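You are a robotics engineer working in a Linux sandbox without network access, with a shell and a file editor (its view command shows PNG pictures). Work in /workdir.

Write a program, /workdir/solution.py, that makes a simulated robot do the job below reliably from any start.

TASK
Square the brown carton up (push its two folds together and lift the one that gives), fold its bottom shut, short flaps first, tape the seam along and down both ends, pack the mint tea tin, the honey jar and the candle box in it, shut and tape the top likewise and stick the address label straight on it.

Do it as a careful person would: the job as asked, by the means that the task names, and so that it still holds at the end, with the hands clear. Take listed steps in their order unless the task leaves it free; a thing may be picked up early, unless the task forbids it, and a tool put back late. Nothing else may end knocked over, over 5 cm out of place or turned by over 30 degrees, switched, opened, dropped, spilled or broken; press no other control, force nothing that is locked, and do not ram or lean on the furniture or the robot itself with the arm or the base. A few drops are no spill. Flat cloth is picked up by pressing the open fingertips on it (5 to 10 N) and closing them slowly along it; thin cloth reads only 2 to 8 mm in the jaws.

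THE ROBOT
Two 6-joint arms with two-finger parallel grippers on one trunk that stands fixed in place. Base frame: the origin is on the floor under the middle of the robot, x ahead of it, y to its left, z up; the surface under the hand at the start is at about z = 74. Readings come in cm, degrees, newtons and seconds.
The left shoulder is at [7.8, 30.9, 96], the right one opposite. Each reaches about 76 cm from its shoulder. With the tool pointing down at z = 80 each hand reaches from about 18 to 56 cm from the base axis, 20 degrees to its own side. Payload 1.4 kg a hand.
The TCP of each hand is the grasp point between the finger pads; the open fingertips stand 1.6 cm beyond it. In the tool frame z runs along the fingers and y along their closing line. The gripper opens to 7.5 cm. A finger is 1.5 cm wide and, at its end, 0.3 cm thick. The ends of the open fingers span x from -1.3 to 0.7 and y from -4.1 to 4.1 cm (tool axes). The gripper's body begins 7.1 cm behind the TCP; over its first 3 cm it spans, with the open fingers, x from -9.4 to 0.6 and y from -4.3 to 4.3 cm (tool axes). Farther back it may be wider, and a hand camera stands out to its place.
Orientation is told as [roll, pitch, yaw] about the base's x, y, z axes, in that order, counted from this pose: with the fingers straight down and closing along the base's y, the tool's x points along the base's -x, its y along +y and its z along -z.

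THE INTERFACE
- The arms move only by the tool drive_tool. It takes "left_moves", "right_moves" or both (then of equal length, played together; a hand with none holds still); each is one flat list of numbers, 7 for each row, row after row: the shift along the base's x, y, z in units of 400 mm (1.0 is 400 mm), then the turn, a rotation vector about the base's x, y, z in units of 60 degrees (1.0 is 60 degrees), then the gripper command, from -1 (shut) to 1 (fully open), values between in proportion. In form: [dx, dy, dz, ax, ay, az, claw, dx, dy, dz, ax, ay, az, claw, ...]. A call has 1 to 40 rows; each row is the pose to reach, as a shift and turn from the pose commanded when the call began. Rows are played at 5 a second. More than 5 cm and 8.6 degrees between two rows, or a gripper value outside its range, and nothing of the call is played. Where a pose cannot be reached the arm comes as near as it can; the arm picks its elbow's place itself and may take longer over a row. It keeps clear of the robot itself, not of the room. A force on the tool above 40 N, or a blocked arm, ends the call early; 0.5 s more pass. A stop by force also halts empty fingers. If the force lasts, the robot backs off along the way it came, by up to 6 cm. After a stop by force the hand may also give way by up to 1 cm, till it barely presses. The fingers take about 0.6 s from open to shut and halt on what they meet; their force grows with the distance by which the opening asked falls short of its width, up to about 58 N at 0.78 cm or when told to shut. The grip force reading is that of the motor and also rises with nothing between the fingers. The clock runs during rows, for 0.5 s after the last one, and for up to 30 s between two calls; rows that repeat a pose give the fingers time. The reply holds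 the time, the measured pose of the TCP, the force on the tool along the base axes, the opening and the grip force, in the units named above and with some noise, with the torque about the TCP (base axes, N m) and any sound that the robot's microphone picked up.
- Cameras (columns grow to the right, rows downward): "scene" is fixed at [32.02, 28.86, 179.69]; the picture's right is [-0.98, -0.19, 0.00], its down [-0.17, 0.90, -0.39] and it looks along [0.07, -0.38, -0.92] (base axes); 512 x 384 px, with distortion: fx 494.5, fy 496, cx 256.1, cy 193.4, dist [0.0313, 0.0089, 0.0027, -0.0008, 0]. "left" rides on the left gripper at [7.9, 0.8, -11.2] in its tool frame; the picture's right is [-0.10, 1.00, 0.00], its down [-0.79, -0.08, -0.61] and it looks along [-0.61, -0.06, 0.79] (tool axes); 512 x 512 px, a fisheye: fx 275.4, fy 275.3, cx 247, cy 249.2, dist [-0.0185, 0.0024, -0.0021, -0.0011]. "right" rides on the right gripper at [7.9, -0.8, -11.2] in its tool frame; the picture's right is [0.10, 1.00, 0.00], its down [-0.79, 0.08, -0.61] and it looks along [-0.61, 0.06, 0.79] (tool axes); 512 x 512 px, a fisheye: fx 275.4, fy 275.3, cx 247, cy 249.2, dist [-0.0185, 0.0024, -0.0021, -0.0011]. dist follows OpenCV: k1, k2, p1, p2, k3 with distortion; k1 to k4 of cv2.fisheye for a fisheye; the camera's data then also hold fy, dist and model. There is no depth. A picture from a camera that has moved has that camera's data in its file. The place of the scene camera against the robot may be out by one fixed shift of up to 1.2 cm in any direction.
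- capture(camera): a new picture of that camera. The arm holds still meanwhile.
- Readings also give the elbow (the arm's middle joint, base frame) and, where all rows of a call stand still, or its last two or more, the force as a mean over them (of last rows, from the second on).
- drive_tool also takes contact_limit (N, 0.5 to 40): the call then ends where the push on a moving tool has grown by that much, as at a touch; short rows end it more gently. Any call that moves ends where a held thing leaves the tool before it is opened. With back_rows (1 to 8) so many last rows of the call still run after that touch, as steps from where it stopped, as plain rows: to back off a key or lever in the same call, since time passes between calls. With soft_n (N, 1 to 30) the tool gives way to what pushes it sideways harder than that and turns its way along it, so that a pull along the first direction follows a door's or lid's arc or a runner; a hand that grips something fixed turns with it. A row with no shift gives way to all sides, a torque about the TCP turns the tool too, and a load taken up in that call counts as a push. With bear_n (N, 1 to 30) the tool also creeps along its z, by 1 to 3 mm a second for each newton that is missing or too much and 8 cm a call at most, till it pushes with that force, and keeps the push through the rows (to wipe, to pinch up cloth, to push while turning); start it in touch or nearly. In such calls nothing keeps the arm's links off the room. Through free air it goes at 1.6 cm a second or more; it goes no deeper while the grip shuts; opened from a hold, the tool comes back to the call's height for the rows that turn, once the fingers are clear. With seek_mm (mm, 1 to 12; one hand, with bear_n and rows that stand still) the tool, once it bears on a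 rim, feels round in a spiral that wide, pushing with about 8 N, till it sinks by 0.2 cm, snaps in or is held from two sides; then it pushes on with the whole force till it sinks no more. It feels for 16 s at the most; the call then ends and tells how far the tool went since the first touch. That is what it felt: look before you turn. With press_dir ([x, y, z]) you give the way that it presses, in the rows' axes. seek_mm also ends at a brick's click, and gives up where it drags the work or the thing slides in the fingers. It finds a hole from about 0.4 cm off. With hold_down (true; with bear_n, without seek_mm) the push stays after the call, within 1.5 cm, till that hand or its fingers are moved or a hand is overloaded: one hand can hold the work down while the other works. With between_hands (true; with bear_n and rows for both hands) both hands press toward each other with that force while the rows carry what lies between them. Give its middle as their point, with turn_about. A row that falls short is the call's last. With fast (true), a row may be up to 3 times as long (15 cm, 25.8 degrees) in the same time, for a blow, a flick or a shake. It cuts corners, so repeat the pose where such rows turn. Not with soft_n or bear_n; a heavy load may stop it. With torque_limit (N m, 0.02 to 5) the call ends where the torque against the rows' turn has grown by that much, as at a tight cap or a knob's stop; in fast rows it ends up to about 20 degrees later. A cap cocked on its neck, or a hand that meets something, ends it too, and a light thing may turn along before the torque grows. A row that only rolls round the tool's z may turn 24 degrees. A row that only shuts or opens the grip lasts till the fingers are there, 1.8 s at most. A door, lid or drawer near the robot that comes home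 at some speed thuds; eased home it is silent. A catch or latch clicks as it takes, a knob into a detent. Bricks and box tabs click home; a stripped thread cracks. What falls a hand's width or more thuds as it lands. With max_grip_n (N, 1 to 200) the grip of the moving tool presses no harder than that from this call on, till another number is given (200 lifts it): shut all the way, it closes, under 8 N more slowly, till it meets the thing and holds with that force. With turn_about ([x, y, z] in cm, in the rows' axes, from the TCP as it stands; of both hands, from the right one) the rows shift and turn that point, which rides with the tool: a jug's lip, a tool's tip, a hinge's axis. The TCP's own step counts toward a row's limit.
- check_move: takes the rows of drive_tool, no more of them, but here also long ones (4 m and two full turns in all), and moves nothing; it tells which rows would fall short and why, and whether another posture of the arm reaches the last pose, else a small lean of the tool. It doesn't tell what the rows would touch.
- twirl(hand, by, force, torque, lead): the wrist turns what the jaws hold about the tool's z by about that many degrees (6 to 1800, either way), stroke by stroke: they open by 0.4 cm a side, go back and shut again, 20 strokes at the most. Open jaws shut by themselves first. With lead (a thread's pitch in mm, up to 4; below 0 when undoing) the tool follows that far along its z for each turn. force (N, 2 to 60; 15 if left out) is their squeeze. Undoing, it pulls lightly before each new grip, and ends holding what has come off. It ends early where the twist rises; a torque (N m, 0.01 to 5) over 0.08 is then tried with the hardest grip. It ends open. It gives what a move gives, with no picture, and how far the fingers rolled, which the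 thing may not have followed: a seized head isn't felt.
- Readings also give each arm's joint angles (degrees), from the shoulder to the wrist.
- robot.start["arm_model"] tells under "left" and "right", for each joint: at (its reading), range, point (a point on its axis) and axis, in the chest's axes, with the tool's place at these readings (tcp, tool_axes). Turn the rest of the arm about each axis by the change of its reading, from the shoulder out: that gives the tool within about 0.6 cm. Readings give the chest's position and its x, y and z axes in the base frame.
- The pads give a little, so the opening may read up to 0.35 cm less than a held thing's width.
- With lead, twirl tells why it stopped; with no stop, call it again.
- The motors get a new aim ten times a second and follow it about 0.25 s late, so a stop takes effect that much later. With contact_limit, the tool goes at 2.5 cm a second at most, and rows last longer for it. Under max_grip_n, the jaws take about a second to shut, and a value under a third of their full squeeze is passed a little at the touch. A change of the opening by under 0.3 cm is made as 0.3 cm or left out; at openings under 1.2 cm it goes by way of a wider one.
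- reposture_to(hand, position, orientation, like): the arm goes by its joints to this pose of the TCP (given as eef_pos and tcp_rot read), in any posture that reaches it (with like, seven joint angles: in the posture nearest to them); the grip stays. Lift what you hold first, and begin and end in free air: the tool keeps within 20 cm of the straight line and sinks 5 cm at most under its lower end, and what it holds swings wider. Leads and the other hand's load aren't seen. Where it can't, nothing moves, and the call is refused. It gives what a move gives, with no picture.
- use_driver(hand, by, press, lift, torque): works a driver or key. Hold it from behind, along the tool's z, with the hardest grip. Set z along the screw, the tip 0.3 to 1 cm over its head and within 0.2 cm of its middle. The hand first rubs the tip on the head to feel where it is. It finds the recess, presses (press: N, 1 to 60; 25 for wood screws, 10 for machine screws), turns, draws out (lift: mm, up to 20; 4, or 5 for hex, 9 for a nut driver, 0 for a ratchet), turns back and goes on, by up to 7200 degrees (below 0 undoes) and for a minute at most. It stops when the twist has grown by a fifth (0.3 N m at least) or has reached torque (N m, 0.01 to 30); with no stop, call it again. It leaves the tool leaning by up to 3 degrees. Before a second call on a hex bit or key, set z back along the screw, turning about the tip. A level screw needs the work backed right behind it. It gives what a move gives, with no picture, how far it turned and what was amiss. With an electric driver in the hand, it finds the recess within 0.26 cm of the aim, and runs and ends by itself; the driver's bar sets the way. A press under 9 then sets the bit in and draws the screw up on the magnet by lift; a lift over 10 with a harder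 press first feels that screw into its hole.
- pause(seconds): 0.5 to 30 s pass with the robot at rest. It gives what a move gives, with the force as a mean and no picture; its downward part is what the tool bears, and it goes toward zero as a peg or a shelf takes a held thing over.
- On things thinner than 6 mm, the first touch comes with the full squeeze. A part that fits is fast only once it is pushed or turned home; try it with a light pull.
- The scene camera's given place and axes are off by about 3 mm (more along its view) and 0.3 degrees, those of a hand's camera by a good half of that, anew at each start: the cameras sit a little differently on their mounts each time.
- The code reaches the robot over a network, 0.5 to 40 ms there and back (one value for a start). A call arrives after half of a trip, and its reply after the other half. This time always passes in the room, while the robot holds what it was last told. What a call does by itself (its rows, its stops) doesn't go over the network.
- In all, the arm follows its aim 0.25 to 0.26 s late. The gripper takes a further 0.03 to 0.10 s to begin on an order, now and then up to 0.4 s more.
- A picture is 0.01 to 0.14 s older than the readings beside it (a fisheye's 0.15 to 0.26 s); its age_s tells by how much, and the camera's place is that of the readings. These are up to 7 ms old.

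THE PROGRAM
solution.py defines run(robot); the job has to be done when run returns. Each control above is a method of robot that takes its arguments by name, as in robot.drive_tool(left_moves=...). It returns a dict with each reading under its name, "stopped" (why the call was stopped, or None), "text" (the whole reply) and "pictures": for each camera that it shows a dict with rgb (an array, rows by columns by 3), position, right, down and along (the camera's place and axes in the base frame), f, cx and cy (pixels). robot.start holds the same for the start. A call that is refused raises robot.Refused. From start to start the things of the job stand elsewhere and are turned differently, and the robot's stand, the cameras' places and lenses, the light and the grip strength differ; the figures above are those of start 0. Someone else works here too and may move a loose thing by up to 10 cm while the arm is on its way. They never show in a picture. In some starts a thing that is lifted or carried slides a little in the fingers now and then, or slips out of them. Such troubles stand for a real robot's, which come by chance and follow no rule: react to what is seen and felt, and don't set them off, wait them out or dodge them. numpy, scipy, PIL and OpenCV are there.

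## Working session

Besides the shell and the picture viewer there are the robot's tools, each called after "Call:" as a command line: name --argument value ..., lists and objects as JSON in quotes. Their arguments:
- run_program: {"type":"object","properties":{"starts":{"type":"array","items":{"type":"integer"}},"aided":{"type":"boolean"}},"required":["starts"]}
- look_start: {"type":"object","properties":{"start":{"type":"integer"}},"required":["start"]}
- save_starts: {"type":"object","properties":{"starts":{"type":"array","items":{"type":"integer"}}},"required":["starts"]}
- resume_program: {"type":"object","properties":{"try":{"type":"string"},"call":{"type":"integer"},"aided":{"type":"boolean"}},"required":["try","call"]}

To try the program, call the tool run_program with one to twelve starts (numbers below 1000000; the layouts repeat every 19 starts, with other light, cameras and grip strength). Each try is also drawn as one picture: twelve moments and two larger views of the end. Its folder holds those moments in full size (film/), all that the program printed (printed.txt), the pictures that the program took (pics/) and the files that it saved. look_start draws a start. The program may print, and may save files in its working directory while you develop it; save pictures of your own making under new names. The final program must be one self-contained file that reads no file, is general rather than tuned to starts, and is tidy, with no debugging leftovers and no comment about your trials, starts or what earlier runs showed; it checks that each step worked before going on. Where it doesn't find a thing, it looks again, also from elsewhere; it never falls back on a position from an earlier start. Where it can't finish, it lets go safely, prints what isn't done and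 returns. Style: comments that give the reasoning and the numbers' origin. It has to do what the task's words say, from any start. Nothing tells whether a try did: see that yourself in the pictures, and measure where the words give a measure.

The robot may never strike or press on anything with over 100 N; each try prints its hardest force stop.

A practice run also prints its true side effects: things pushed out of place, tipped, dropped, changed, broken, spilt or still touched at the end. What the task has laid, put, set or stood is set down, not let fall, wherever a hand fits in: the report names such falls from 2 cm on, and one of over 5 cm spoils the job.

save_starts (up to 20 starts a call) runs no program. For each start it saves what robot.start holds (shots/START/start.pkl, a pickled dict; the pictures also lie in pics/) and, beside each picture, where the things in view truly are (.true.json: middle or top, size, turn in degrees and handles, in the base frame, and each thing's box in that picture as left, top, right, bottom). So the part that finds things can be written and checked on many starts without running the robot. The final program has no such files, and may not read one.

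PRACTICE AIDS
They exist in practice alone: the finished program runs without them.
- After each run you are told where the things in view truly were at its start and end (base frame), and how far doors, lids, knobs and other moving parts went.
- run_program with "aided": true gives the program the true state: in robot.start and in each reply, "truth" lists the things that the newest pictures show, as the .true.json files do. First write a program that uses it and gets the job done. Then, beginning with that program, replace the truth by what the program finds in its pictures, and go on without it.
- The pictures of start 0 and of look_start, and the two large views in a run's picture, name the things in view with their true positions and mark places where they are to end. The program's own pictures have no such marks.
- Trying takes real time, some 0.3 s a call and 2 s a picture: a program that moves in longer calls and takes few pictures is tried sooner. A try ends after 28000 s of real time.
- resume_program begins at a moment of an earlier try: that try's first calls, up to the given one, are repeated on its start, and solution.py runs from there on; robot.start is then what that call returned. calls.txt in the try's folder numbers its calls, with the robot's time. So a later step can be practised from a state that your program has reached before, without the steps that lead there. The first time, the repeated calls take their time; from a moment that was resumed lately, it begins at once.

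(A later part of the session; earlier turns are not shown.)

```bash
cd /workdir && cat p/b_robot.py p/g_bench.py
```

```text
# ---------------------------------------------------------------- arms

# The joints are springs. These stiffnesses (N m/rad) and the friction in Arm.lead are fitted to the difference
# between commanded and measured joint angles; the gears' give (degrees per N m) and play to the cameras' places.
STIFFNESS = vec(80, 80, 80, 10, 10, 10)
GIVE = vec(0, 0.045, 0.08, 0.53, 0.9, 0)
PLAY = vec(0.14, 0.04, 0, 0.04, 0.08, 0.17)
TRIM_LIMIT = vec(4, 4, 4, 12, 12, 8)      # degrees of extra lead, about 12 N at the fingertips
NO_FORCE = np.zeros(3)


class Arm:
    """One arm. Joint angles are always those that it reports; poses are where the tool truly is."""

    def __init__(self, name, reply):
        self.name, self.side = name, 1 if name == 'left' else -1
        self.offsets, self.shift = np.zeros(6), np.zeros(3)       # of the joints' zeros and of the whole arm
        self.eye_shift, self.eye_turn = np.zeros(3), np.eye(3)    # of the camera on its mount
        self.let_go()
        self.read(reply)
        self.rest()
        self.grip = self.gap

    def let_go(self):
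        self.cargo = None                 # what it carries, as it last stood, and the tool's pose in that thing's frame
        self.held = np.zeros((0, 4))      # balls (x, y, z, radius) that fill what it carries, in the tool frame
        self.load = (0, np.zeros(3))      # that thing's weight and centre of mass

    def read(self, reply):
        angles = Rotation.from_euler('xyz', reply[self.name + '_tcp_rot'], degrees=True)
        self.reading = vec(*reply[self.name + '_eef_pos']), angles.as_matrix() @ DOWN
        # Both are rounded, so their mean is finer than either. The third of the seven joints never moves.
        self.q = (inverse(self.side, *self.reading) + np.delete(reply[self.name + '_joint angles'], 2)) / 2
        self.gap = reply[self.name + '_finger_gap']

    def rest(self):
        """Takes the place where the arm stands as its aim, as the robot does after a stop."""
        self.command, self.aim = self.reading, self.q.copy()
        self.heading, self.trim = np.zeros(6), np.zeros(6)

    def true(self, q):
        return q + self.offsets + GIVE * weight_torques(q + self.offsets)

    def pose_at(self, q):
        p, R = forward(self.side, self.true(q))
        return p + self.shift, R

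    @property
    def pose(self):
        return self.pose_at(self.q)

    @property
    def goal(self):
        return self.pose_at(self.aim)

    @property
    def tip(self):
        p, R = self.pose
        return p + R @ TIP

    @property
    def lag(self):
        """How far the fingertips stand from their aim: the surest sign of contact on these soft arms."""
        p, R = self.goal
        return self.tip - p - R @ TIP

    def margin(self, q):
        """Degrees to the nearest joint limit, which binds the true and the reported angle, or to a stretched elbow."""
        low, high = q + np.minimum(self.offsets, 0), q + np.maximum(self.offsets, 0)
        return np.minimum(np.minimum(low - Q_MIN, Q_MAX - high).min(-1) - 1.5, low[..., 2] - 34)

    def solve(self, p, R):
        q = inverse(self.side, p - self.shift, R)
        q = q - GIVE * weight_torques(q) - self.offsets
        return q, self.margin(q)

    def lead(self, q, heading, push):
        """How far the command must lie beyond q for the arm to get there and push with this force (and torque)."""
        p, R, joints, axes = chain(self.side, q + self.offsets)

        def torques(point, force):
            return vec(*[np.cross(point - joint, force) @ axis for joint, axis in zip(joints, axes)]) / 100

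        wanted = torques(p, push[:3]) + torques(p + R @ self.load[1], Z * self.load[0])
        if len(push) == 6:
            wanted += np.array(axes) @ push[3:] / 100
        # Friction grows with the weight that a joint bears.
        borne = weight_torques(q + self.offsets)
        friction = vec(0.3, 0.25, 0.3, 0.5, 0.58, 0.55) + vec(0, 0.11, 0.11, 0.4, 1.2, 0) * abs(borne)
        return np.degrees(wanted / STIFFNESS) + heading * friction + vec(0, 0, -0.2, 0, 0, 0) + self.trim


class Rig:
    """The robot's controls in terms of true poses and of forces."""

    def __init__(self, robot):
        self.robot = robot
        self.left, self.right = self.arms = Arm('left', robot.start), Arm('right', robot.start)
        self.scene_shift, self.scene_turn = np.zeros(3), np.eye(3)
        self.heard = ''

    def other(self, arm):
        return self.right if arm is self.left else self.left

    def capture(self, name):
        return Camera(name, self.robot.capture(camera=name)['pictures'][name], self)

    def play(self, rows, **options):
        """Runs {arm: [(joint angles, force), ...]}, all lists equally long."""
        commands = {}
        for arm, own in rows.items():
            before, heading, commands[arm] = arm.aim, arm.heading, []
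            for q, push in own:
                # Friction turns round as soon as a joint has gone a tenth of a degree the other way.
                heading = np.clip(heading + (q - before) / 0.1, -1, 1)
                ahead = np.clip(q + arm.lead(q, heading, push), Q_MIN + 0.3, Q_MAX - 0.3)
                commands[arm].append((forward(arm.side, ahead), q, heading))
                before = q
        # The lead may stretch a row beyond the 5 cm and 8.6 degrees that are allowed.
        sequence, last = [], {arm: arm.command for arm in rows}
        for row in zip(*commands.values()):
            row = dict(zip(rows, row))
            count = max(steps_between(last[arm], row[arm][0], 4.9, 8.4) for arm in rows)
            parts = {arm: between(last[arm], row[arm][0], count) for arm in rows}
            sequence += [{arm: (parts[arm][i], *row[arm][1:]) for arm in rows} for i in range(count)]
            last = {arm: row[arm][0] for arm in rows}
        while sequence:
            # A call has up to 40 rows. Its turns count from its start, and would flip round at 180 degrees.
            turns = [max(norm(rotvec(row[arm][0][1] @ arm.command[1].T)) for arm in rows) for row in sequence[:40]]
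            count = next((i for i, turn in enumerate(turns) if turn > 165), 40)
            self.drive(sequence[:count], options)
            sequence = sequence[count:]

    def drive(self, part, options):
        moves = {}
        for arm in part[0]:
            p0, R0 = arm.command
            poses = [row[arm][0] for row in part]
            moves[arm.name + '_moves'] = [float(v) for p, R in poses
                                          for v in (*(p - p0) / 40, *rotvec(R @ R0.T) / 60, arm.grip / 3.75 - 1)]
        try:
            # A row that falls short would leave the commanded pose unknown, so the robot is asked first.
            answer = self.robot.check_move(**moves)['text']
            if 'fall short' in answer:
                raise Unreachable(answer)
            reply = self.robot.drive_tool(**moves, **options)
        except self.robot.Refused as refusal:
            raise Stopped(str(refusal))
        for arm in self.arms:
            arm.read(reply)
        lines = reply['text'].split('\n')
        self.heard = ' '.join(line for line in lines if line.startswith('heard'))
        why = reply['stopped'] or ' '.join(line for line in lines if 'out of reach' in line)
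        for arm in part[0]:
            arm.command, arm.aim, arm.heading = part[-1][arm]
            if why:
                arm.rest()
        if why:
            raise Stopped(why)

    def follow(self, paths, step=1.0, hold=0, steer=(), **options):
        """Takes each arm in {arm: [(position, rotation[, force]), ...]} through its poses, in straight lines.

        Arms in steer make up for their lag every third row, and so overcome a resistance that isn't known.
        """
        rows, last = {arm: [] for arm in paths}, {arm: arm.goal for arm in paths}
        for poses in zip(*paths.values()):
            count = max(steps_between(last[arm], pose, step, min(3 * step + 1.5, 7)) for arm, pose in zip(paths, poses))
            for arm, pose in zip(paths, poses):
                for p, R in between(last[arm], pose, count):
                    q, margin = arm.solve(p, R)
                    if margin < -1:
                        raise Trouble(f'the {arm.name} arm cannot reach {p.round()}')
                    rows[arm].append((q, pose[2] if len(pose) > 2 else NO_FORCE))
                last[arm] = pose
        rows = {arm: own + own[-1:] * hold for arm, own in rows.items()}
        total = len(next(iter(rows.values())))
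        chunk = 3 if steer else total
        for i in range(0, total, chunk):
            self.play({arm: own[i:i + chunk] for arm, own in rows.items()}, **options)
            for arm in steer:
                if norm(arm.lag) > 3:
                    raise Trouble(f'the {arm.name} hand is held up')
                arm.trim = np.clip(arm.trim + 0.8 * (arm.aim - arm.q), -TRIM_LIMIT, TRIM_LIMIT)

    def move(self, arm, *poses, **options):
        self.follow({arm: poses}, **options)

    def shift(self, arm, by, **options):
        p, R = arm.goal
        self.move(arm, (p + by, R), **options)

    def settle(self, arm):
        """Works off the few millimetres by which an arm comes to rest beside its aim."""
        for _ in range(3):
            if norm(arm.lag) < 0.15:
                break
            arm.trim = np.clip(arm.trim + 0.8 * (arm.aim - arm.q), -TRIM_LIMIT, TRIM_LIMIT)
            self.move(arm, arm.goal, hold=1)

    def jaws(self, arm, gap, **options):
        arm.grip = float(np.clip(gap, 0, 7.5))
        self.move(arm, arm.goal, hold=6 if gap == 0 else 3, **options)


# ---------------------------------------------------------------- cameras

# What the shut gripper covers of its own camera's picture, and the fisheye's image circle.
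GRIPPER_OUTLINE = np.array([(245, 200), (272, 243), (316, 298), (330, 335), (388, 338), (388, 422), (338, 457), (338, 512),
                            (156, 512), (156, 457), (104, 422), (104, 338), (162, 335), (176, 295), (218, 243)])
HAND_MASK = cv2.fillPoly(cv2.circle(np.zeros((512, 512), np.uint8), (247, 249), 292, 255, -1), [GRIPPER_OUTLINE], 0)


class Camera:
    """One picture with the lens and the place that it was taken from."""

    def __init__(self, name, data, rig):
        self.name, self.rgb = name, data['rgb']
        self.focal, self.centre = vec(data['f'], data.get('fy', data['f'])), vec(data['cx'], data['cy'])
        self.lens, self.fisheye = vec(*data.get('dist', [0] * 5)), data.get('model') == 'fisheye'
        u, _, vt = np.linalg.svd(np.column_stack([data['right'], data['down'], data['along']]))
        self.given = vec(*data['position']), u @ vt
        self.postures = {arm.name: (arm.q - PLAY * arm.heading, arm.gap) for arm in rig.arms}
        self.mask = HAND_MASK if self.fisheye else np.full(self.rgb.shape[:2], 255, np.uint8)
        for arm in rig.arms:
            if arm.name == name:
                p, R = arm.reading
                self.given = (self.given[0] - p) @ R, R.T @ self.given[1]
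        self.place(rig)

    def place(self, rig):
        """Sets the camera's true pose from the rig's calibration."""
        if self.name == 'scene':
            self.p, self.R = self.given[0] + rig.scene_shift, rig.scene_turn @ self.given[1]
        else:
            arm = getattr(rig, self.name)
            p, R = arm.pose_at(self.postures[self.name][0])
            self.p, self.R = p + R @ (self.given[0] + arm.eye_shift), R @ arm.eye_turn @ self.given[1]

    def distort(self, x, y):
        k = self.lens
        r2 = x * x + y * y
        gain = 1 + r2 * (k[0] + r2 * (k[1] + r2 * k[4]))
        return np.stack([x * gain + 2 * k[2] * x * y + k[3] * (r2 + 2 * x * x), y * gain + k[2] * (r2 + 2 * y * y) + 2 * k[3] * x * y], -1)

    def stretch(self, angle):
        k, a2 = self.lens, angle * angle
        return 1 + a2 * (k[0] + a2 * (k[1] + a2 * (k[2] + a2 * k[3])))

    def project(self, points):
        c = (points - self.p) @ self.R
        if self.fisheye:
            r = np.hypot(c[..., 0], c[..., 1]) + 1e-9
            angle = np.minimum(np.arctan2(r, c[..., 2]), 1.4)
            return c[..., :2] * (angle * self.stretch(angle) / r)[..., None] * self.focal + self.centre
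        depth = np.maximum(c[..., 2], 1)
        return self.distort(np.clip(c[..., 0] / depth, -2, 2), np.clip(c[..., 1] / depth, -2, 2)) * self.focal + self.centre

    def rays(self, pixels):
        """Unit vectors toward these pixels, in the camera's axes."""
        seen = (pixels - self.centre) / self.focal
        if self.fisheye:
            r = angle = norm(seen) + 1e-9
            for _ in range(6):
                angle = r / self.stretch(angle)
            return np.c_[seen * (np.sin(angle) / r)[:, None], np.cos(angle)]
        ideal = seen
        for _ in range(6):
            ideal = ideal + seen - self.distort(*ideal.T)
        return unit(np.c_[ideal, np.ones(len(ideal))])
# ---------------------------------------------------------------- the bench: what is known about the table

class Bench:
    """The robot with what it has seen of the table."""

    def __init__(self, rig):
        self.rig, self.left, self.right = rig, rig.left, rig.right
        self.things = {}         # by name, all that stands on the table
        self.homes = {}          # the same as it was first seen
        self.doubts = []         # how else the carton may stand, while a step is under way
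        self.failures = 0        # of the step that is under way
        self.views = []          # the latest look
        self.bare = None         # for each square cm, the distance to the table's edge or to something unknown

    @property
    def carton(self):
        return self.things['carton']

    def note(self, thing):
        self.things[thing.name] = thing
        return thing

    def others(self, *names):
        return [thing for thing in self.things.values() if thing.name not in names]

    def space(self, *without):
        return Space(BODY + [TABLE_TOP] + boxes_of(self.others(*without)))

    def bare_at(self, points):
        x, y = np.clip(np.round(points[..., :2] - (10, -90)).astype(int), 0, (69, 139)).T
        return self.bare[x, y].T

    def view(self, arm, target, space, way=None, distance=36.0):
        """A hand camera's picture of the target, if possible from this direction."""
        rig = self.rig
        space = space.beside(rig.other(arm))
        blockers = link_boxes(-arm.side, rig.other(arm).q, 0) + BODY

        def poses(x):
            sight = rz(x[:, 0]) @ ry(90 + x[:, 1])
            # The fingers cover the picture's lower half; what lies 12 degrees off the tool's axis is in the clear.
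            R = sight @ rz(x[:, 2]) @ ry(12)
            eye = target - sight[..., 2] * x[:, 3:]
            return eye - R @ (EYE * (1, arm.side, 1)), R, eye

        def cost(x):
            p, R, eye = poses(x)
            q = arm.solve(p, R)[0]
            wish = ((x[:, 3] - distance) / 6) ** 2 + (norm(q - arm.aim) / 120) ** 2
            wish += 12 * (1 - unit(eye - target) @ (Z if way is None else unit(way)))
            line = target + np.linspace(0.2, 1, 6)[:, None, None] * (eye - target)
            return posture_cost(arm, p, R, arm.grip, space, wish + 5 * (box_distance(line, blockers).min(0) < 4), room=4, keep=120)

        x, least = search(cost, (-180, 25, -180, 0.7 * distance), (180, 90, 180, 1.4 * distance), 2500, 3)
        if least > 200:
            raise Trouble(f'the {arm.name} camera cannot be brought to bear')
        p, R, _ = poses(x[None])
        travel(rig, arm, (p[0], R[0]), space, hold=3)
        return rig.capture(arm.name)

    def look(self, model, *arms, aim=False, least=0.25, **more):
        """Finds a thing that should be where the model has it, but may have been moved by a hand's breadth.

        The first pictures are taken from where the arms stand, unless aim is set. more: other fields to fit.
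        """
        doubts, others = [guess for guess in self.doubts if guess.name == model.name], self.others(model.name)
        for way, turn in ((Z + 0.5 * Y, 30), (Z - 0.5 * X, 60), (Z + 0.5 * X, 90)):
            space = self.space(model.name).plus(boxes_of([model, *doubts]))
            cameras = [self.view(arm, model.at(), space, way * (1, arm.side, 1)) if aim else self.rig.capture(arm.name) for arm in arms]
            self.views = [View(camera, self.rig) for camera in cameras + [self.rig.capture('scene')]]
            found, score = locate(self.views, model, 0, 8, others, **more)
            fits = [locate(self.views, model, 12, turn, others, **more)]
            fits += [locate(self.views, guess, 12, turn, others, skew=min(guess.skew / 4, 12)) for guess in doubts]
            moved, better = max(fits, key=lambda fit: fit[1])
            if better > score + 0.05:
                found, score = moved, better
            report(self, model, found, score, fits)  # DEV
            if score > least:
                self.doubts = [] if doubts else self.doubts
                return self.note(found)
            aim = True
        raise Trouble(f'the {model.name} is not to be seen')

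    def settle_doubt(self, **more):
        """Looks whether the carton has come to stand as was hoped, or is still as it was."""
        hoped, self.doubts = self.doubts[0], [self.carton]
        self.note(hoped)
        return self.look(hoped, *self.rig.arms, aim=True, **more)

    def approach(self, name, poses, gap, **more):
        """Brings the hands to poses(thing), {arm: pose}, and sees from there where the thing is now."""
        for _ in range(4):
            thing = self.things[name]
            planned = poses(thing)
            bring(self.rig, planned, self.space(), gap, hold=3)
            seen = self.look(thing, *planned, **more)
            there = all(norm(arm.goal[0] - pose[0]) < 0.1 for arm, pose in planned.items())
            if there and norm(seen.at() - thing.at()) < 1.5 and abs(seen.yaw - thing.yaw) < 9:
                return seen
        raise Trouble(f'the {name} does not stay where it is')

    def best_place(self, thing, wish, give, room, extra=lambda places: 0):
        """The thing at the place (x, y, yaw) that comes nearest to the wish and leaves it room.

        give: by how much each may miss the wish at a cost of 1. room: balls, in the thing's frame and with their height
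        above the table, that have to be free; those on the table also have to lie on its bare top.
        """
        boxes = BODY + boxes_of(self.others(thing.name))

        def cost(places):
            points = point_of(*places.T[:2], TABLE)[:, None] + room[:, :3] @ rz(-places[:, 2])
            lack = np.maximum(room[:, 3] - box_distance(points, boxes), 0).max(1)
            off = np.maximum(1 - self.bare_at(points[:, room[:, 2] == 0]) / 2, 0).mean(1)
            return norm((places - wish) / give) ** 2 + 9 * lack ** 2 + 40 * off + extra(places)

        (x, y, yaw), least = search(cost, vec(*wish) - 4 * vec(*give), vec(*wish) + 4 * vec(*give), 1500, 4)
        print('  place', thing.name, fmt((x, y, yaw)), 'cost %.1f' % least)  # DEV
        return replace(thing, x=x, y=y, yaw=yaw)

    def survey_pictures(self, way):
        """Pictures of each arm's side of the table, from this direction."""
        cameras = []
        for arm, targets in ((self.left, ((36, 16), (42, -8))), (self.right, ((40, -26), (38, -54)))):
            cameras += [self.view(arm, vec(*target, TABLE + 3), UNSEEN, way, 42) for target in targets]
            park(self.rig, arm, UNSEEN)
        return cameras

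    def find_all(self, cameras):
        """Finds everything, in the parts of the table that the arms can work in. The last four cameras look from above."""
        rig, views = self.rig, [View(camera, self.rig) for camera in cameras]

        def find(model, where, far, turn, least=0.3, **more):
            guess = replace(model, **dict(zip(('x', 'y', 'yaw'), where)))
            region = guess.at() + grid([-1, 0, 1], [-1, 0, 1], [0]) * far * 0.7
            # Each part of the region is searched in the views that show it best.
            quality = np.array([view.sees(region, []) * unit(view.camera.p - region)[:, 2] / norm(view.camera.p - region) for view in views])
            found = locate([views[i] for i in np.unique(np.argsort(-quality, 0)[:2])], guess, far, turn, self.others(model.name), **more)[0]
            found, score = locate(views, found, 0, min(turn, 10), self.others(model.name), **more)
            if score < least:
                raise Trouble(f'the {model.name} is not to be seen')
            return self.note(found)

        # Matching pictures with one another leaves the height of the whole open by a centimetre or two; the label settles it.
        label = find(LABEL, (50, 14, 0), 24, 50, z=2)
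        drop = Z * (label.z - TABLE)
        rig.scene_shift, rig.left.shift, rig.right.shift = rig.scene_shift - drop, rig.left.shift - drop, rig.right.shift - drop
        for camera in cameras:
            camera.place(rig)
        self.note(replace(label, z=TABLE))
        find(LEAFLET, (60, -17, 0), 20, 20)
        find(GUN, (40, -54, 0), 22, 50)
        find(Carton(0, 0, 0, FLAT, lying=1), (38, -24, -95), 20, 40, least=0.2)
        candles, tin = find(CANDLES, (36, 16, 0), 26, 90), find(TIN, (36, 16, 0), 26, 45)
        middle, row = (candles.at() + tin.at()) / 2, candles.at() - tin.at()
        jar = find(JAR, (*middle[:2], 0), 12, 0, least=0.25)
        # The tray's rim hardly shows against the table, but the goods stand in a row along its middle.
        find(TRAY, (jar.x, jar.y, math.degrees(math.atan2(row[1], row[0]))), 0, 5, least=0)
        self.map_table(views)
        self.homes = dict(self.things)

    def map_table(self, views):
        """Bare table is what looks like wood from some side, or lies under a known thing."""
        cells = grid(range(10, 80), range(-90, 50), [TABLE]).reshape(70, 140, 3)
        wood = np.sort([view.tint_match(cells, 0)[0] for view in views], 0)[-2] > 0.55
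        known = box_distance(cells + Z, boxes_of(self.others('carton'))) < 2.5
        bare = cv2.morphologyEx(np.uint8((wood | known) & (cells[..., 0] > 16)), cv2.MORPH_CLOSE, np.ones((3, 3)))
        self.bare = cv2.distanceTransform(np.pad(bare, 1), cv2.DIST_L2, 3)[1:-1, 1:-1]
```

```bash
cd /workdir && cat p/c_plan.py p/e_things.py
```

```text
# ---------------------------------------------------------------- clearance and paths

# The robot's own platform, mast and head, measured in its pictures, and the table.
PLATFORM = box((0, 0, 84), (31.6, 90, 8.4))
BODY = [PLATFORM, box((-4.6, 0, 115), (7, 7, 60)), box((-3, 0, 146), (20, 26, 16))]
ARM_BASES = [box((6, y, 93.5), (10, 10, 11)) for y in (-30, 30)]
TABLE_TOP = box((60, 0, TABLE - 5), (90, 200, 10))
EYE = vec(7.9, 0.8, -11.2)             # the left hand's camera in its tool frame; the right one's is mirrored

# Tool rotations to choose from: every 10 degrees of lean, and every 15 degrees about the fingers.
ROTATIONS = np.array([rz(way) @ ry(-lean) @ rz(roll - way) @ DOWN for lean in range(0, 100, 10)
                      for way in np.arange(0, 360, 360 / max(1, round(30 * sin(lean)))) for roll in range(0, 360, 15)])


def hand_balls(side, gap):
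    """Balls (x, y, z, radius) that outline the hand in the tool frame.

    A finger is a wedge: from its end it thickens by 21 degrees on the outside and widens by 55 degrees toward -x.
    """
    rows, half = [], gap / 2
    for back in (0, 1, 2, 3.2, 4.5, 5.9):
        thick, wide = 0.3 + 0.39 * back, 1.1 + 1.45 * back
        rows += [(x, y, 1.6 - back, 0) for x in np.linspace(0.3, 0.3 - wide, 2 + int(back / 2)) for y in (-half - thick, half + thick)]
        r, cores = (0.9 * thick, [0]) if gap < 1 else (thick / 2, [-half - thick / 2, half + thick / 2])
        rows += [(x, y, 1.6 - back, r) for x in np.linspace(0.3 - r, 0.3 - wide + 1.8 * r, 3) for y in cores if back]
    rails = ((-5.3, max(3.6, half + 1.9)), (-7.5, 3.5))
    rows += [(x, y, z, 0.8) for x in np.linspace(-8.7, -0.3, 5) for z, wide in rails for y in np.linspace(-wide, wide, 5)]
    rows += [(-4.4, 0, z, 3.0) for z in (-10, -12.5, -15, -17.5)]
    rows += [(8.6, 0.8 * side, -12.1, 1.9), (5.2, 0.5 * side, -12, 1.1), (2, 0.3 * side, -11.6, 1.1)]
    return np.array(rows)


def forearm_start(joints, axes):
    """The forearm is cranked: it starts beside the elbow."""
    d = joints[3] - joints[2]
    return joints[3] - (d * cos(ELBOW_BEND) + np.cross(axes[1], d) * sin(ELBOW_BEND)) * cos(ELBOW_BEND)


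def wrist_motor(joints, axes):
    """The fifth joint's motor stands out along its axis."""
    return joints[4] + 6.5 * unit(np.cross(joints[4] - joints[3], axes[1]))


def arm_balls(side, q, hand):
    """Centres, for each row of q, and radii of the hand's balls and of 13 more along the arm, the upper arm's last."""
    p, R, joints, axes = chain(side, q)
    crank = forearm_start(joints, axes)
    links = [wrist_motor(joints, axes), joints[4], joints[3]]
    links += [joints[3] + (crank - joints[3]) * t for t in (0.17, 0.34, 0.5, 0.67, 0.84)]
    links += [joints[2] + (joints[1] - joints[2]) * t for t in (0.2, 0.4, 0.6)] + [joints[2], crank]
    centres = np.concatenate([p[:, None] + hand[:, :3] @ R.transpose(0, 2, 1), np.stack(links, 1)], 1)
    return centres, np.r_[hand[:, 3], 3.6, 3.8, 4.6, 4.8, [4.2] * 7, 6, 6]


def link_boxes(side, q, gap, shift=0):
    p, R, joints, axes = chain(side, q)
    crank, motor = forearm_start(joints, axes), wrist_motor(joints, axes)
    hand = (((-1.5, 0, 0.1), (4, gap + 2, 3)), ((-3.5, 0, -3), (8, gap + 5, 3)), ((-4.5, 0, -6.4), (10, max(9, gap + 5.7), 4)),
            ((-4.4, 0, -14), (6, 6, 10)), ((6, 0.8 * side, -12), (8, 3.5, 3.5)))
    boxes = [box(p + R @ vec(*centre), size, R) for centre, size in hand]
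    boxes += [bar(joints[3], joints[4], 6.5, axes[1]), bar(joints[4], motor, 6.4, axes[1]), bar(crank, joints[3], 8, axes[1]),
              bar(joints[1], joints[2], 7.5, axes[1]), box((joints[2] + crank) / 2, (10, 10, 15), frame(crank - joints[2], axes[1]))]
    return [(centre + shift, axes, half) for centre, axes, half in boxes]


@dataclass
class Space:
    """What an arm has to keep clear of."""
    things: list
    work: list = ()        # what the fingertips are to touch: the nearer to them, the less room is asked for
    guarded: list = ()     # the other arm as the robot believes it to stand, which its own guard goes by

    def plus(self, things=(), work=()):
        return Space([*self.things, *things], [*self.work, *work], self.guarded)

    def beside(self, arm, q=None, gap=None):
        """The same with this arm standing in it."""
        q, gap = arm.aim if q is None else q, arm.grip if gap is None else gap
        p, R = arm.pose_at(q)
        held = [box(p + R @ ball[:3], [1.8 * ball[3]] * 3, R) for ball in arm.held]
        return Space([*self.things, *link_boxes(arm.side, arm.true(q), gap, arm.shift), *held], self.work,
                     [*self.guarded, *link_boxes(arm.side, q, gap)])


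def clearance(arm, q, gap, space):
    """The least distance between the arm and the things in space, for each row of q."""
    q, bare = np.atleast_2d(q), hand_balls(arm.side, gap)
    hand = np.vstack([bare, arm.held])
    centres, radii = arm_balls(arm.side, arm.true(q), hand)
    centres += arm.shift
    room = box_distance(centres, space.things) - radii
    if len(space.work):
        far = np.r_[norm(np.c_[hand[:, 0], abs(hand[:, 1]) - gap / 2, hand[:, 2]] - TIP), [30] * 13]
        near = box_distance(centres, space.work) - radii + 0.3 * (far < 3)
        room = np.minimum(room, np.where(far < 1.5, 9, near * np.maximum(1, 10 / np.maximum(far, 1))))
    centres, radii = arm_balls(arm.side, q, bare)
    # check_move shows that the guard steps in at up to 1.5 cm from the other arm and 0.7 cm from the body.
    guard = (box_distance(centres, space.guarded) - radii).min(1) - 1.5
    body = (box_distance(centres[:, :-5], BODY + ARM_BASES) - radii[:-5]).min(1) - 0.7
    return np.minimum(room.min(1), np.minimum(guard, body))


def strain(margin, room=2.0):
    """Cost of a posture: nothing with 12 degrees to the joints' limits and 2 cm of room."""
    return np.where(margin < 1, 999, np.maximum(2 - margin / 6, 0) ** 2 + 9 * np.maximum(2 - room, 0) ** 2)


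def posture_cost(arm, p, R, gap, space, wish=0, room=2.0, keep=300):
    """The cost of each pose, on top of wish. Clearance is dear, so all but the most promising are ruled out."""
    q, margin = arm.solve(p, R)
    cost = strain(margin) + wish
    best = np.argsort(cost)[:keep]
    total = cost + 999
    total[best] = cost[best] + 9 * np.maximum(room - clearance(arm, q[best], gap, space), 0) ** 2
    if len(q) == 1: print('      m %.0f c %.1f' % (margin[0], clearance(arm, q, gap, space)[0]), end='')  # DEV
    return total


def thread(arm, stages, gap=0, stiff=1.0, keep=400):
    """Picks one pose of each stage (positions, rotations, costs, space) so that all fit and the joints move little.

    Returns the poses and their total cost.
    """
    layers = []
    for positions, rotations, costs, space in stages:
        positions = np.broadcast_to(positions, (len(rotations), 3))
        q, margin = arm.solve(positions, rotations)
        costs = costs + 0 * margin
        ok = np.flatnonzero(margin >= 1)
        if not len(ok):
            raise Trouble(f'the {arm.name} arm cannot reach {positions[0].round()}')
        # Clearance is dear, so it is reckoned for a random share of the candidates when there are very many.
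        ok = ok[np.argsort(strain(margin[ok]) + costs[ok] + RANDOM.uniform(0, 2, len(ok)))[:4 * keep]]
        cost = strain(margin[ok], clearance(arm, q[ok], gap, space)) + costs[ok]
        best = np.argsort(cost)[:keep]
        ok, cost, back = ok[best], cost[best], None
        if layers:
            q0, cost0 = layers[-1][2:4]
            ways = cost0 + stiff * (dot(q[ok], q[ok])[:, None] + dot(q0, q0) - 2 * q[ok] @ q0.T) / 900
            back, cost = ways.argmin(1), cost + ways.min(1)
        layers.append((positions[ok], rotations[ok], q[ok], cost, back))
    k = layers[-1][3].argmin()
    total, poses = layers[-1][3][k], []
    for positions, rotations, _, _, back in layers[::-1]:
        poses.append((positions[k], rotations[k]))
        k = None if back is None else back[k]
    return poses[::-1], total


def blend(keys, rotations):
    """A function that interpolates the rotations given at these values of its argument."""
    if len(keys) == 1:
        return lambda key: rotations[0]
    order = np.argsort(keys)
    slerp = Slerp(vec(*keys)[order], Rotation.from_matrix(np.array(rotations)[order]))
    return lambda key: slerp(np.clip(key, min(keys), max(keys))).as_matrix()


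def plan_tips(rig, paths, keys, space_at, choices=None, gap=0, stiff=3.0):
    """Chooses how the hands stand while their fingertips follow {arm: function of a key}.

    choices: {arm: function of a key that gives the rotations to choose from}. Returns {arm: function from a key to a pose}.
    """
    chosen = {}
    for arm in list(paths) * len(paths):      # two hands take turns, each making way for the other
        other, stages = rig.other(arm), []
        for i, key in enumerate(keys):
            point, space = paths[arm](key), space_at(arm, key)
            if other in chosen:
                space = space.beside(other, other.solve(*chosen[other][i])[0], gap)
            elif other in paths:
                way = unit(unit((paths[other](key) - point) * (1, 1, 0)) + 0.7 * other.side * Y)
                space = space.plus([box((paths[other](key) + point) / 2 + 19 * way, (40, 60, 60), frame(Z, way))])
            else:
                space = space.beside(other)
            rotations = choices[arm](key) if choices else ROTATIONS
            stages.append((point - rotations @ TIP, rotations, 0, space))
        chosen[arm], cost = thread(arm, stages, gap, stiff)
        print('  tips', arm.name, 'cost %.0f' % cost, [np.round(R[:, 2], 2).tolist() for _, R in (chosen[arm][0], chosen[arm][-1])])  # DEV

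    def poses(arm):
        rotation = blend(keys, [R for _, R in chosen[arm]])
        return lambda key: tip_at(paths[arm](key), rotation(key))

    return {arm: poses(arm) for arm in paths}


def backed(pose, by):
    """The pose drawn back along the fingers."""
    return pose[0] - pose[1][..., 2] * by, pose[1]


def raised(pose, by):
    return pose[0] + Z * by, pose[1]


def joint_line(side, q0, q1, step, turn):
    """Postures on the straight line in joint space, no farther apart than this at the tool."""
    p, R = forward(side, q0 + np.linspace(0, 1, 9)[:, None] * (q1 - q0))
    longest = max(norm(np.diff(p, axis=0)).max() / step, norm(rotvec(R[1:] @ R[:-1].transpose(0, 2, 1))).max() / turn)
    count = max(1, math.ceil(8 * longest))
    return q0 + np.arange(1, count + 1)[:, None] / count * (q1 - q0)


def find_path(arm, q0, q1, gap, space, upright, room):
    """Postures to pass on the way to q1, found by growing a tree of free lines from each end until they meet.

    upright: a direction in the tool frame that is to stay within 40 degrees of up.
    """
    ends = np.array([q0, q1])
    end_room, end_places = clearance(arm, ends, gap, space), forward(arm.side, ends)[0]
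    if end_room[1] < -1:
        raise Trouble(f'there is no room for the {arm.name} arm')

    def advance(a, b):
        """The postures on the line from a to b as far as it is free, and whether that is all of it."""
        q = joint_line(arm.side, a, b, 1.5, 4)
        # Where an end lies close to something, the room asked for grows with the distance from that end.
        needed = np.minimum((end_room - 0.25 + 0.15 * norm(forward(arm.side, q)[0][:, None] - end_places)).min(1), room)
        level = np.full(len(q), True) if upright is None else (arm.pose_at(q)[1] @ upright)[:, 2] > cos(40)
        for i in range(0, len(q), 12):
            free = level[i:i + 12] & (clearance(arm, q[i:i + 12], gap, space) >= needed[i:i + 12])
            if not free.all():
                return q[:i + free.argmin()], False
        return q, True

    def grow(tree, q):
        """A tree is a list of paths from its end. Extends the path that comes nearest to q."""
        path = min(tree, key=lambda path: norm((path[-1] - q) * (2, 2, 2, 1, 1, 0.5)))
        line, there = advance(path[-1], q)
        if there or len(line) > 1:
            tree.append(path + [line[-1 if there else -2]])
        return there

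    trees = [[q0]], [[q1]]
    met = grow(trees[0], q1)
    trees[1].append([q1, q1])
    for i in range(1200):
        if met:
            break
        own, other = trees[i % 2], trees[1 - i % 2]
        p, R = arm.pose_at(own[RANDOM.integers(len(own))][-1])
        spread = RANDOM.uniform(0.5, 4)
        via, margin = arm.solve(p + spread * (RANDOM.normal(0, 2, 3) + Z * RANDOM.uniform(0, 4) - R[:, 2] * RANDOM.uniform(0, 3)),
                                turned(RANDOM.normal(0, 7 * spread, 3)) @ R)
        count = len(own)
        if margin > 2 and abs(via[4] - 90) < 80:
            grow(own, via)
        met = len(own) > count and grow(other, own[-1][-1])
    if not met:
        raise Trouble(f'no free way for the {arm.name} arm')
    rest, path = trees[0][-1][1:] + trees[1][-1][-2::-1], [q0]
    while rest:
        k = next((k for k in range(len(rest) - 1, 0, -1) if advance(path[-1], rest[k])[1]), 0)
        path, rest = path + [rest[k]], rest[k + 1:]
    return path[1:]


def travel(rig, arm, pose, space, gap=None, upright=None, hold=1):
    """Takes an arm through free air to a pose."""
    q, margin = arm.solve(*pose)
    if margin < -1:
        raise Trouble(f'the {arm.name} arm cannot reach {pose[0].round()}')
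    arm.grip, arm.trim = arm.grip if gap is None else gap, np.zeros(6)
    for room in (2, 3.5, 5):
        path = find_path(arm, arm.aim, q, max(arm.grip, arm.gap), space.beside(rig.other(arm)), upright, room)
        postures = np.vstack([joint_line(arm.side, a, b, 3.5, 7) for a, b in zip([arm.aim] + path, path)] + [q] * hold)
        try:
            return rig.play({arm: [(posture, NO_FORCE) for posture in postures]})
        except Unreachable:
            if room == 5:
                raise


def back_off(rig, arm, space, far=6):
    """Frees a hand that may be touching something, by the short straight move that gains the most room."""
    space = space.beside(rig.other(arm))
    if clearance(arm, arm.q, arm.grip, space) < 3:
        p, R = arm.pose
        ways = unit(RANDOM.normal(0, 0.7, (120, 3)) - R[:, 2] + Z / 2)
        postures = [np.clip(arm.solve(p + ways * far * share, np.tile(R, (120, 1, 1)))[0], Q_MIN + 3, Q_MAX - 3) for share in (0.15, 0.4, 0.7, 1)]
        best = np.argmax(sum(clearance(arm, q, arm.grip, space) - 99 * (arm.margin(q) < -9) for q in postures) - 4 * ways @ R[:, 2])
        rig.play({arm: [(arm.q, NO_FORCE)] + [(q[best], NO_FORCE) for q in postures]})


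def bring(rig, poses, space, gap, hold=1):
    """Takes each arm in {arm: pose} there. If the second still stands in the way of the first, it goes aside."""
    first, *others = poses
    for other in others:
        if clearance(first, first.solve(*poses[first])[0], gap, Space([]).beside(other)) < 4:
            park(rig, other, space)
    for arm, pose in poses.items():
        travel(rig, arm, pose, space, gap, hold=hold)


def park(rig, arm, space):
    """Takes an arm out to its own side, high over the table and out of the other's way."""
    travel(rig, arm, arm.pose_at(vec(-35, -10, 98, 72, 90, 0)), space, gap=0)
# ---------------------------------------------------------------- what the things look like

# Colours as brightness, log(red/green) and log(green/blue), each against the table's, as the pictures show them.
TINTS = {'red': (-0.35, 0.72, -0.13), 'crimson': (-0.35, 0.58, -0.33), 'orange': (-0.2, 0.2, 0.48), 'gold': (0.05, -0.08, 0.33),
         'green': (-0.85, -0.5, 0), 'white': (0.45, -0.21, -0.28), 'black': (-0.5, -0.22, -0.31), 'wood': (0, 0, 0)}
TINT_SPREAD = vec(0.45, 0.14, 0.18)


def rectangle(u, v, z, length, width, step=2.5):
    """Points along a level rectangle and its direction there, as an array of (point, direction)."""
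    corners = vec(u, v, z) + vec((-1, -1, 0), (1, -1, 0), (1, 1, 0), (-1, 1, 0)) * vec(length, width, 0) / 2
    marks = []
    for a, b in zip(corners, np.roll(corners, -1, 0)):
        count = max(1, round(norm(b - a) / step))
        marks += [(a + (b - a) * t, unit(b - a)) for t in (np.arange(count) + 0.5) / count]
    return np.array(marks)


def ring(u, v, z, radius, count=14):
    turns = rz(np.arange(count) * 360 / count)
    return np.stack([vec(u, v, z) + turns[..., 0] * radius, turns[..., 1]], 1)


def posts(length, width, *heights):
    return np.array([(point, Z) for point in grid([-length / 2, length / 2], [-width / 2, width / 2], heights)])


def point_of(x, y, z):
    return np.stack(np.broadcast_arrays(x, y, z), -1)


@dataclass
class Thing:
    """A rigid thing, in its own frame: u along it, v across it and the height above the table.

    Its place may be given by arrays, for as many places at once.
    """
    name: str
    solids: list       # boxes that fill it
    marks: list        # its sharp edges, as (point, direction)
    spots: dict        # colour: points that show this colour from most sides
    x: float = 0
    y: float = 0
    yaw: float = 0
    z: float = TABLE

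    @property
    def R(self):
        return rz(self.yaw)

    def at(self, u=0.0, v=0.0, z=0.0):
        return point_of(self.x, self.y, self.z) + self.R @ vec(u, v, z)

    def placed(self, points):
        return self.at()[..., None, :] + points @ np.swapaxes(self.R, -1, -2)

    def boxes(self):
        return [(self.at(*centre), self.R @ R, half) for centre, R, half in self.solids]

    def edges(self, pick=slice(None)):
        marks = np.vstack(self.marks)[pick]
        return self.placed(marks[:, 0]), marks[:, 1] @ np.swapaxes(self.R, -1, -2)


# All sizes are measured in the pictures. The goods stand on the tray's floor, 0.6 cm above the table.
TIN = Thing('mint tea tin', [box((0, 0, 4), (5, 5, 6.8))],
            [rectangle(0, 0, 7.35, 4.9, 4.9, 1.3), rectangle(0, 0, 6.2, 5, 5), rectangle(0, 0, 0.6, 4.8, 4.8), posts(4.8, 4.8, 2, 3.5, 5)],
            {'green': grid([-1.9, 1.9], [-1.9, 1.9], [1.3, 5.3]), 'gold': grid([-1.5, 1.5], [-1.5, 1.5], [7.3])})
JAR = Thing('honey jar', [box((0, 0, 3.8), (4.5, 4.5, 6.4), rz(turn)) for turn in (0, 45)],
            [ring(0, 0, 7, 2.35), ring(0, 0, 5.8, 2.45), ring(0, 0, 0.6, 2.45)],
            {'gold': ring(0, 0, 7, 1.7, 8)[:, 0], 'orange': ring(0, 0, 5, 2.3, 6)[:, 0]})
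CANDLES = Thing('candle box', [box((0, 0, 3.1), (9, 4.6, 5))],
                [rectangle(0, 0, 5.6, 9, 4.6, 1.5), rectangle(0, 0, 0.6, 9, 4.6), posts(9, 4.6, 1.8, 3.1, 4.4)],
                {'crimson': grid([-3.7, -1.2, 1.2, 3.7], [-1.6, 1.6], [1.5, 5])})
TRAY = Thing('tray', [box((0, 0, 0.7), (22, 14, 1.4))], [rectangle(0, 0, 0.8, 21.3, 13.4, 1.5)], {})
# The label lies on its feeder and stands 2.4 cm out over its near end.
LABEL = Thing('label', [box((2.6, 0, 3.7), (11.8, 12, 7.4)), box((0, 0, 7.3), (11.4, 7.6, 0.3))], [rectangle(0, 0, 7.5, 11.4, 7.6, 1)],
              {'white': grid([-5.2, -1.5, 2, 5.2], [-3.3, 3.3], [7.5]), 'black': grid([0, 3.5, 7.2], [-4.9, 4.9], [4, 7.3])})
STUCK_LABEL = Thing('label on the carton', [], [rectangle(0, 0, 0, 11.4, 7.6, 1)], {'white': LABEL.spots['white'] * (1, 1, 0)})
# The tape gun lies on its side: handle, roll and roller.
GUN = Thing('tape gun', [box((-9.1, -1.65, 2.9), (12.4, 2.4, 3.2)), box((11, -3.2, 2.9), (8.5, 4, 5.6), rz(-35))]
            + [box((3.65, 1.05, 2.9), (10, 4.3, 5), rz(turn)) for turn in (0, 45, 90, 135)],
            [rectangle(-9.1, -1.65, 4.25, 12.2, 2, 1.5), rectangle(-9.1, -1.65, 1.5, 12.2, 2, 1.5), ring(3.65, 1.05, 5.4, 5.3, 20),
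             ring(3.65, 1.05, 5.4, 3.7), ring(3.65, 1.05, 0.6, 5.3), ring(13.9, -4.8, 5.7, 1.05, 8)],
            {'red': np.vstack([grid([-14, -11, -8, -5], [-1.65], [2.2, 3.8]), ring(3.65, 1.05, 5.4, 2.3, 4)[:, 0]]),
             'orange': ring(3.65, 1.05, 5, 4.6, 8)[:, 0]})
# The leaflet leans back on its stand; its place is the middle of its foot.
LEAFLET = Thing('leaflet', [box(ry(30.6) @ Z * 15.2, (1, 42, 30.6), ry(30.6))], [rectangle(-15.4, 0, 0, 30, 41.9) @ ry(120.6).T], {})

# The carton between the middle planes of its board.
LENGTH, WIDTH, HEIGHT, FLAP, BOARD = 22.05, 15.3, 9.6, 7.6, 0.35
FLAT = 3.5             # the angle between its walls as it lies flat
SHORT, LONG = ('left', 'right'), ('near', 'far')
# Points on its panels' edges: the panel, how far along each of its two sides, and which side the edge runs along.
# The hinges are left to the walls, and the corners to the long walls.
CARTON_MARKS = np.array([(panel, s, t, 1) for panel in range(12) for t in (1, -1)[:1 + (panel < 4)]
                         for s in np.linspace(-0.85, 0.85, 5 if panel % 4 < 2 else 7)]
                        + [(panel, s, t, 2) for panel in range(2, 12) for s in (1, -1) for t in (-0.6, 0, 0.6)])


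@dataclass
class Carton:
    """u runs to its right end, v to its far wall and w to the end that is up. Lying, that end faces the robot.

    Its place and angles may be given by arrays, for as many cartons at once.
    """
    x: float
    y: float
    yaw: float
    skew: float = 90       # the angle between its walls
    left: float = 0        # the flaps at the end that is up: 0 in line with their walls and 90 shut
    right: float = 0
    near: float = 0
    far: float = 0
    under: float = 0       # all flaps at the other end
    lying: float = 0       # 1 on its near wall, 0 on its end, and between these while it is turned
    taped: bool = False    # whether the end that is up is taped shut
    name = 'carton'
    spots = {}

    @property
    def R(self):
        return rz(self.yaw) @ rx(90 * self.lying)

    def at(self, u=0.0, v=0.0, w=0.0):
        z = (0.2 + WIDTH / 2 * sin(self.skew)) * sin(90 * self.lying) + (HEIGHT / 2 + max(0.2, FLAP * cos(self.under))) * cos(90 * self.lying)
        return point_of(self.x, self.y, TABLE + z) + self.R @ vec(u, v, w)

    def slid(self, u):
        return replace(self, x=self.x + u * cos(self.yaw), y=self.y + u * sin(self.yaw))

    def wall(self, name):
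        """The middle of a wall, half its length as a vector, and its inward normal."""
        R = self.R
        along, across = R[..., 0] * LENGTH / 2, apply(R, rz(self.skew)[..., 0]) * WIDTH / 2
        side = -1 if name in ('left', 'near') else 1
        if name in SHORT:
            return self.at() + side * along, across, side * unit(np.cross(R[..., 2], across))
        return self.at() + side * across, along, -side * R[..., 1]

    def flap(self, name, angle, end=1):
        """The middle of a flap's hinge, the flap's direction from there, and the direction in which it folds."""
        middle, _, inward = self.wall(name)
        up, angle = end * self.R[..., 2], np.asarray(angle)[..., None]
        # The short flaps fold in under the long ones, so their hinges lie a board's thickness lower.
        return middle + up * (HEIGHT / 2 - 0.4 * (name in SHORT)), up * cos(angle) + inward * sin(angle), inward * cos(angle) - up * sin(angle)

    def panels(self):
        """The walls, the upper flaps and the other flaps, each as its middle and half of each of its sides."""
        walls, flaps = [], {1: [], -1: []}
        for name in SHORT + LONG:
            middle, along, _ = self.wall(name)
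            walls += [middle, along, self.R[..., 2] * (HEIGHT / 2 - 0.4 * (name in SHORT))]
            for end, angle in ((1, getattr(self, name)), (-1, self.under)):
                hinge, out, _ = self.flap(name, angle, end)
                flaps[end] += [hinge + out * FLAP / 2, along - unit(along) * 0.2, out * FLAP / 2]
        vectors = np.stack(np.broadcast_arrays(*walls, *flaps[1], *flaps[-1]), -2)
        return vectors.reshape(*vectors.shape[:-2], 12, 3, 3)

    def boxes(self):
        return [(middle, np.column_stack([unit(a), unit(b), unit(np.cross(a, b))]), vec(norm(a), norm(b), BOARD / 2))
                for middle, a, b in self.panels()]

    def edges(self, pick=slice(None)):
        panel, s, t, way = CARTON_MARKS[pick].T
        panels, panel = self.panels(), panel.astype(int)
        points = panels[..., panel, 0, :] + s[:, None] * panels[..., panel, 1, :] + t[:, None] * panels[..., panel, 2, :]
        return points, unit(panels)[..., panel, way.astype(int), :]


def boxes_of(things):
    return [solid for thing in things for solid in thing.boxes()]
```

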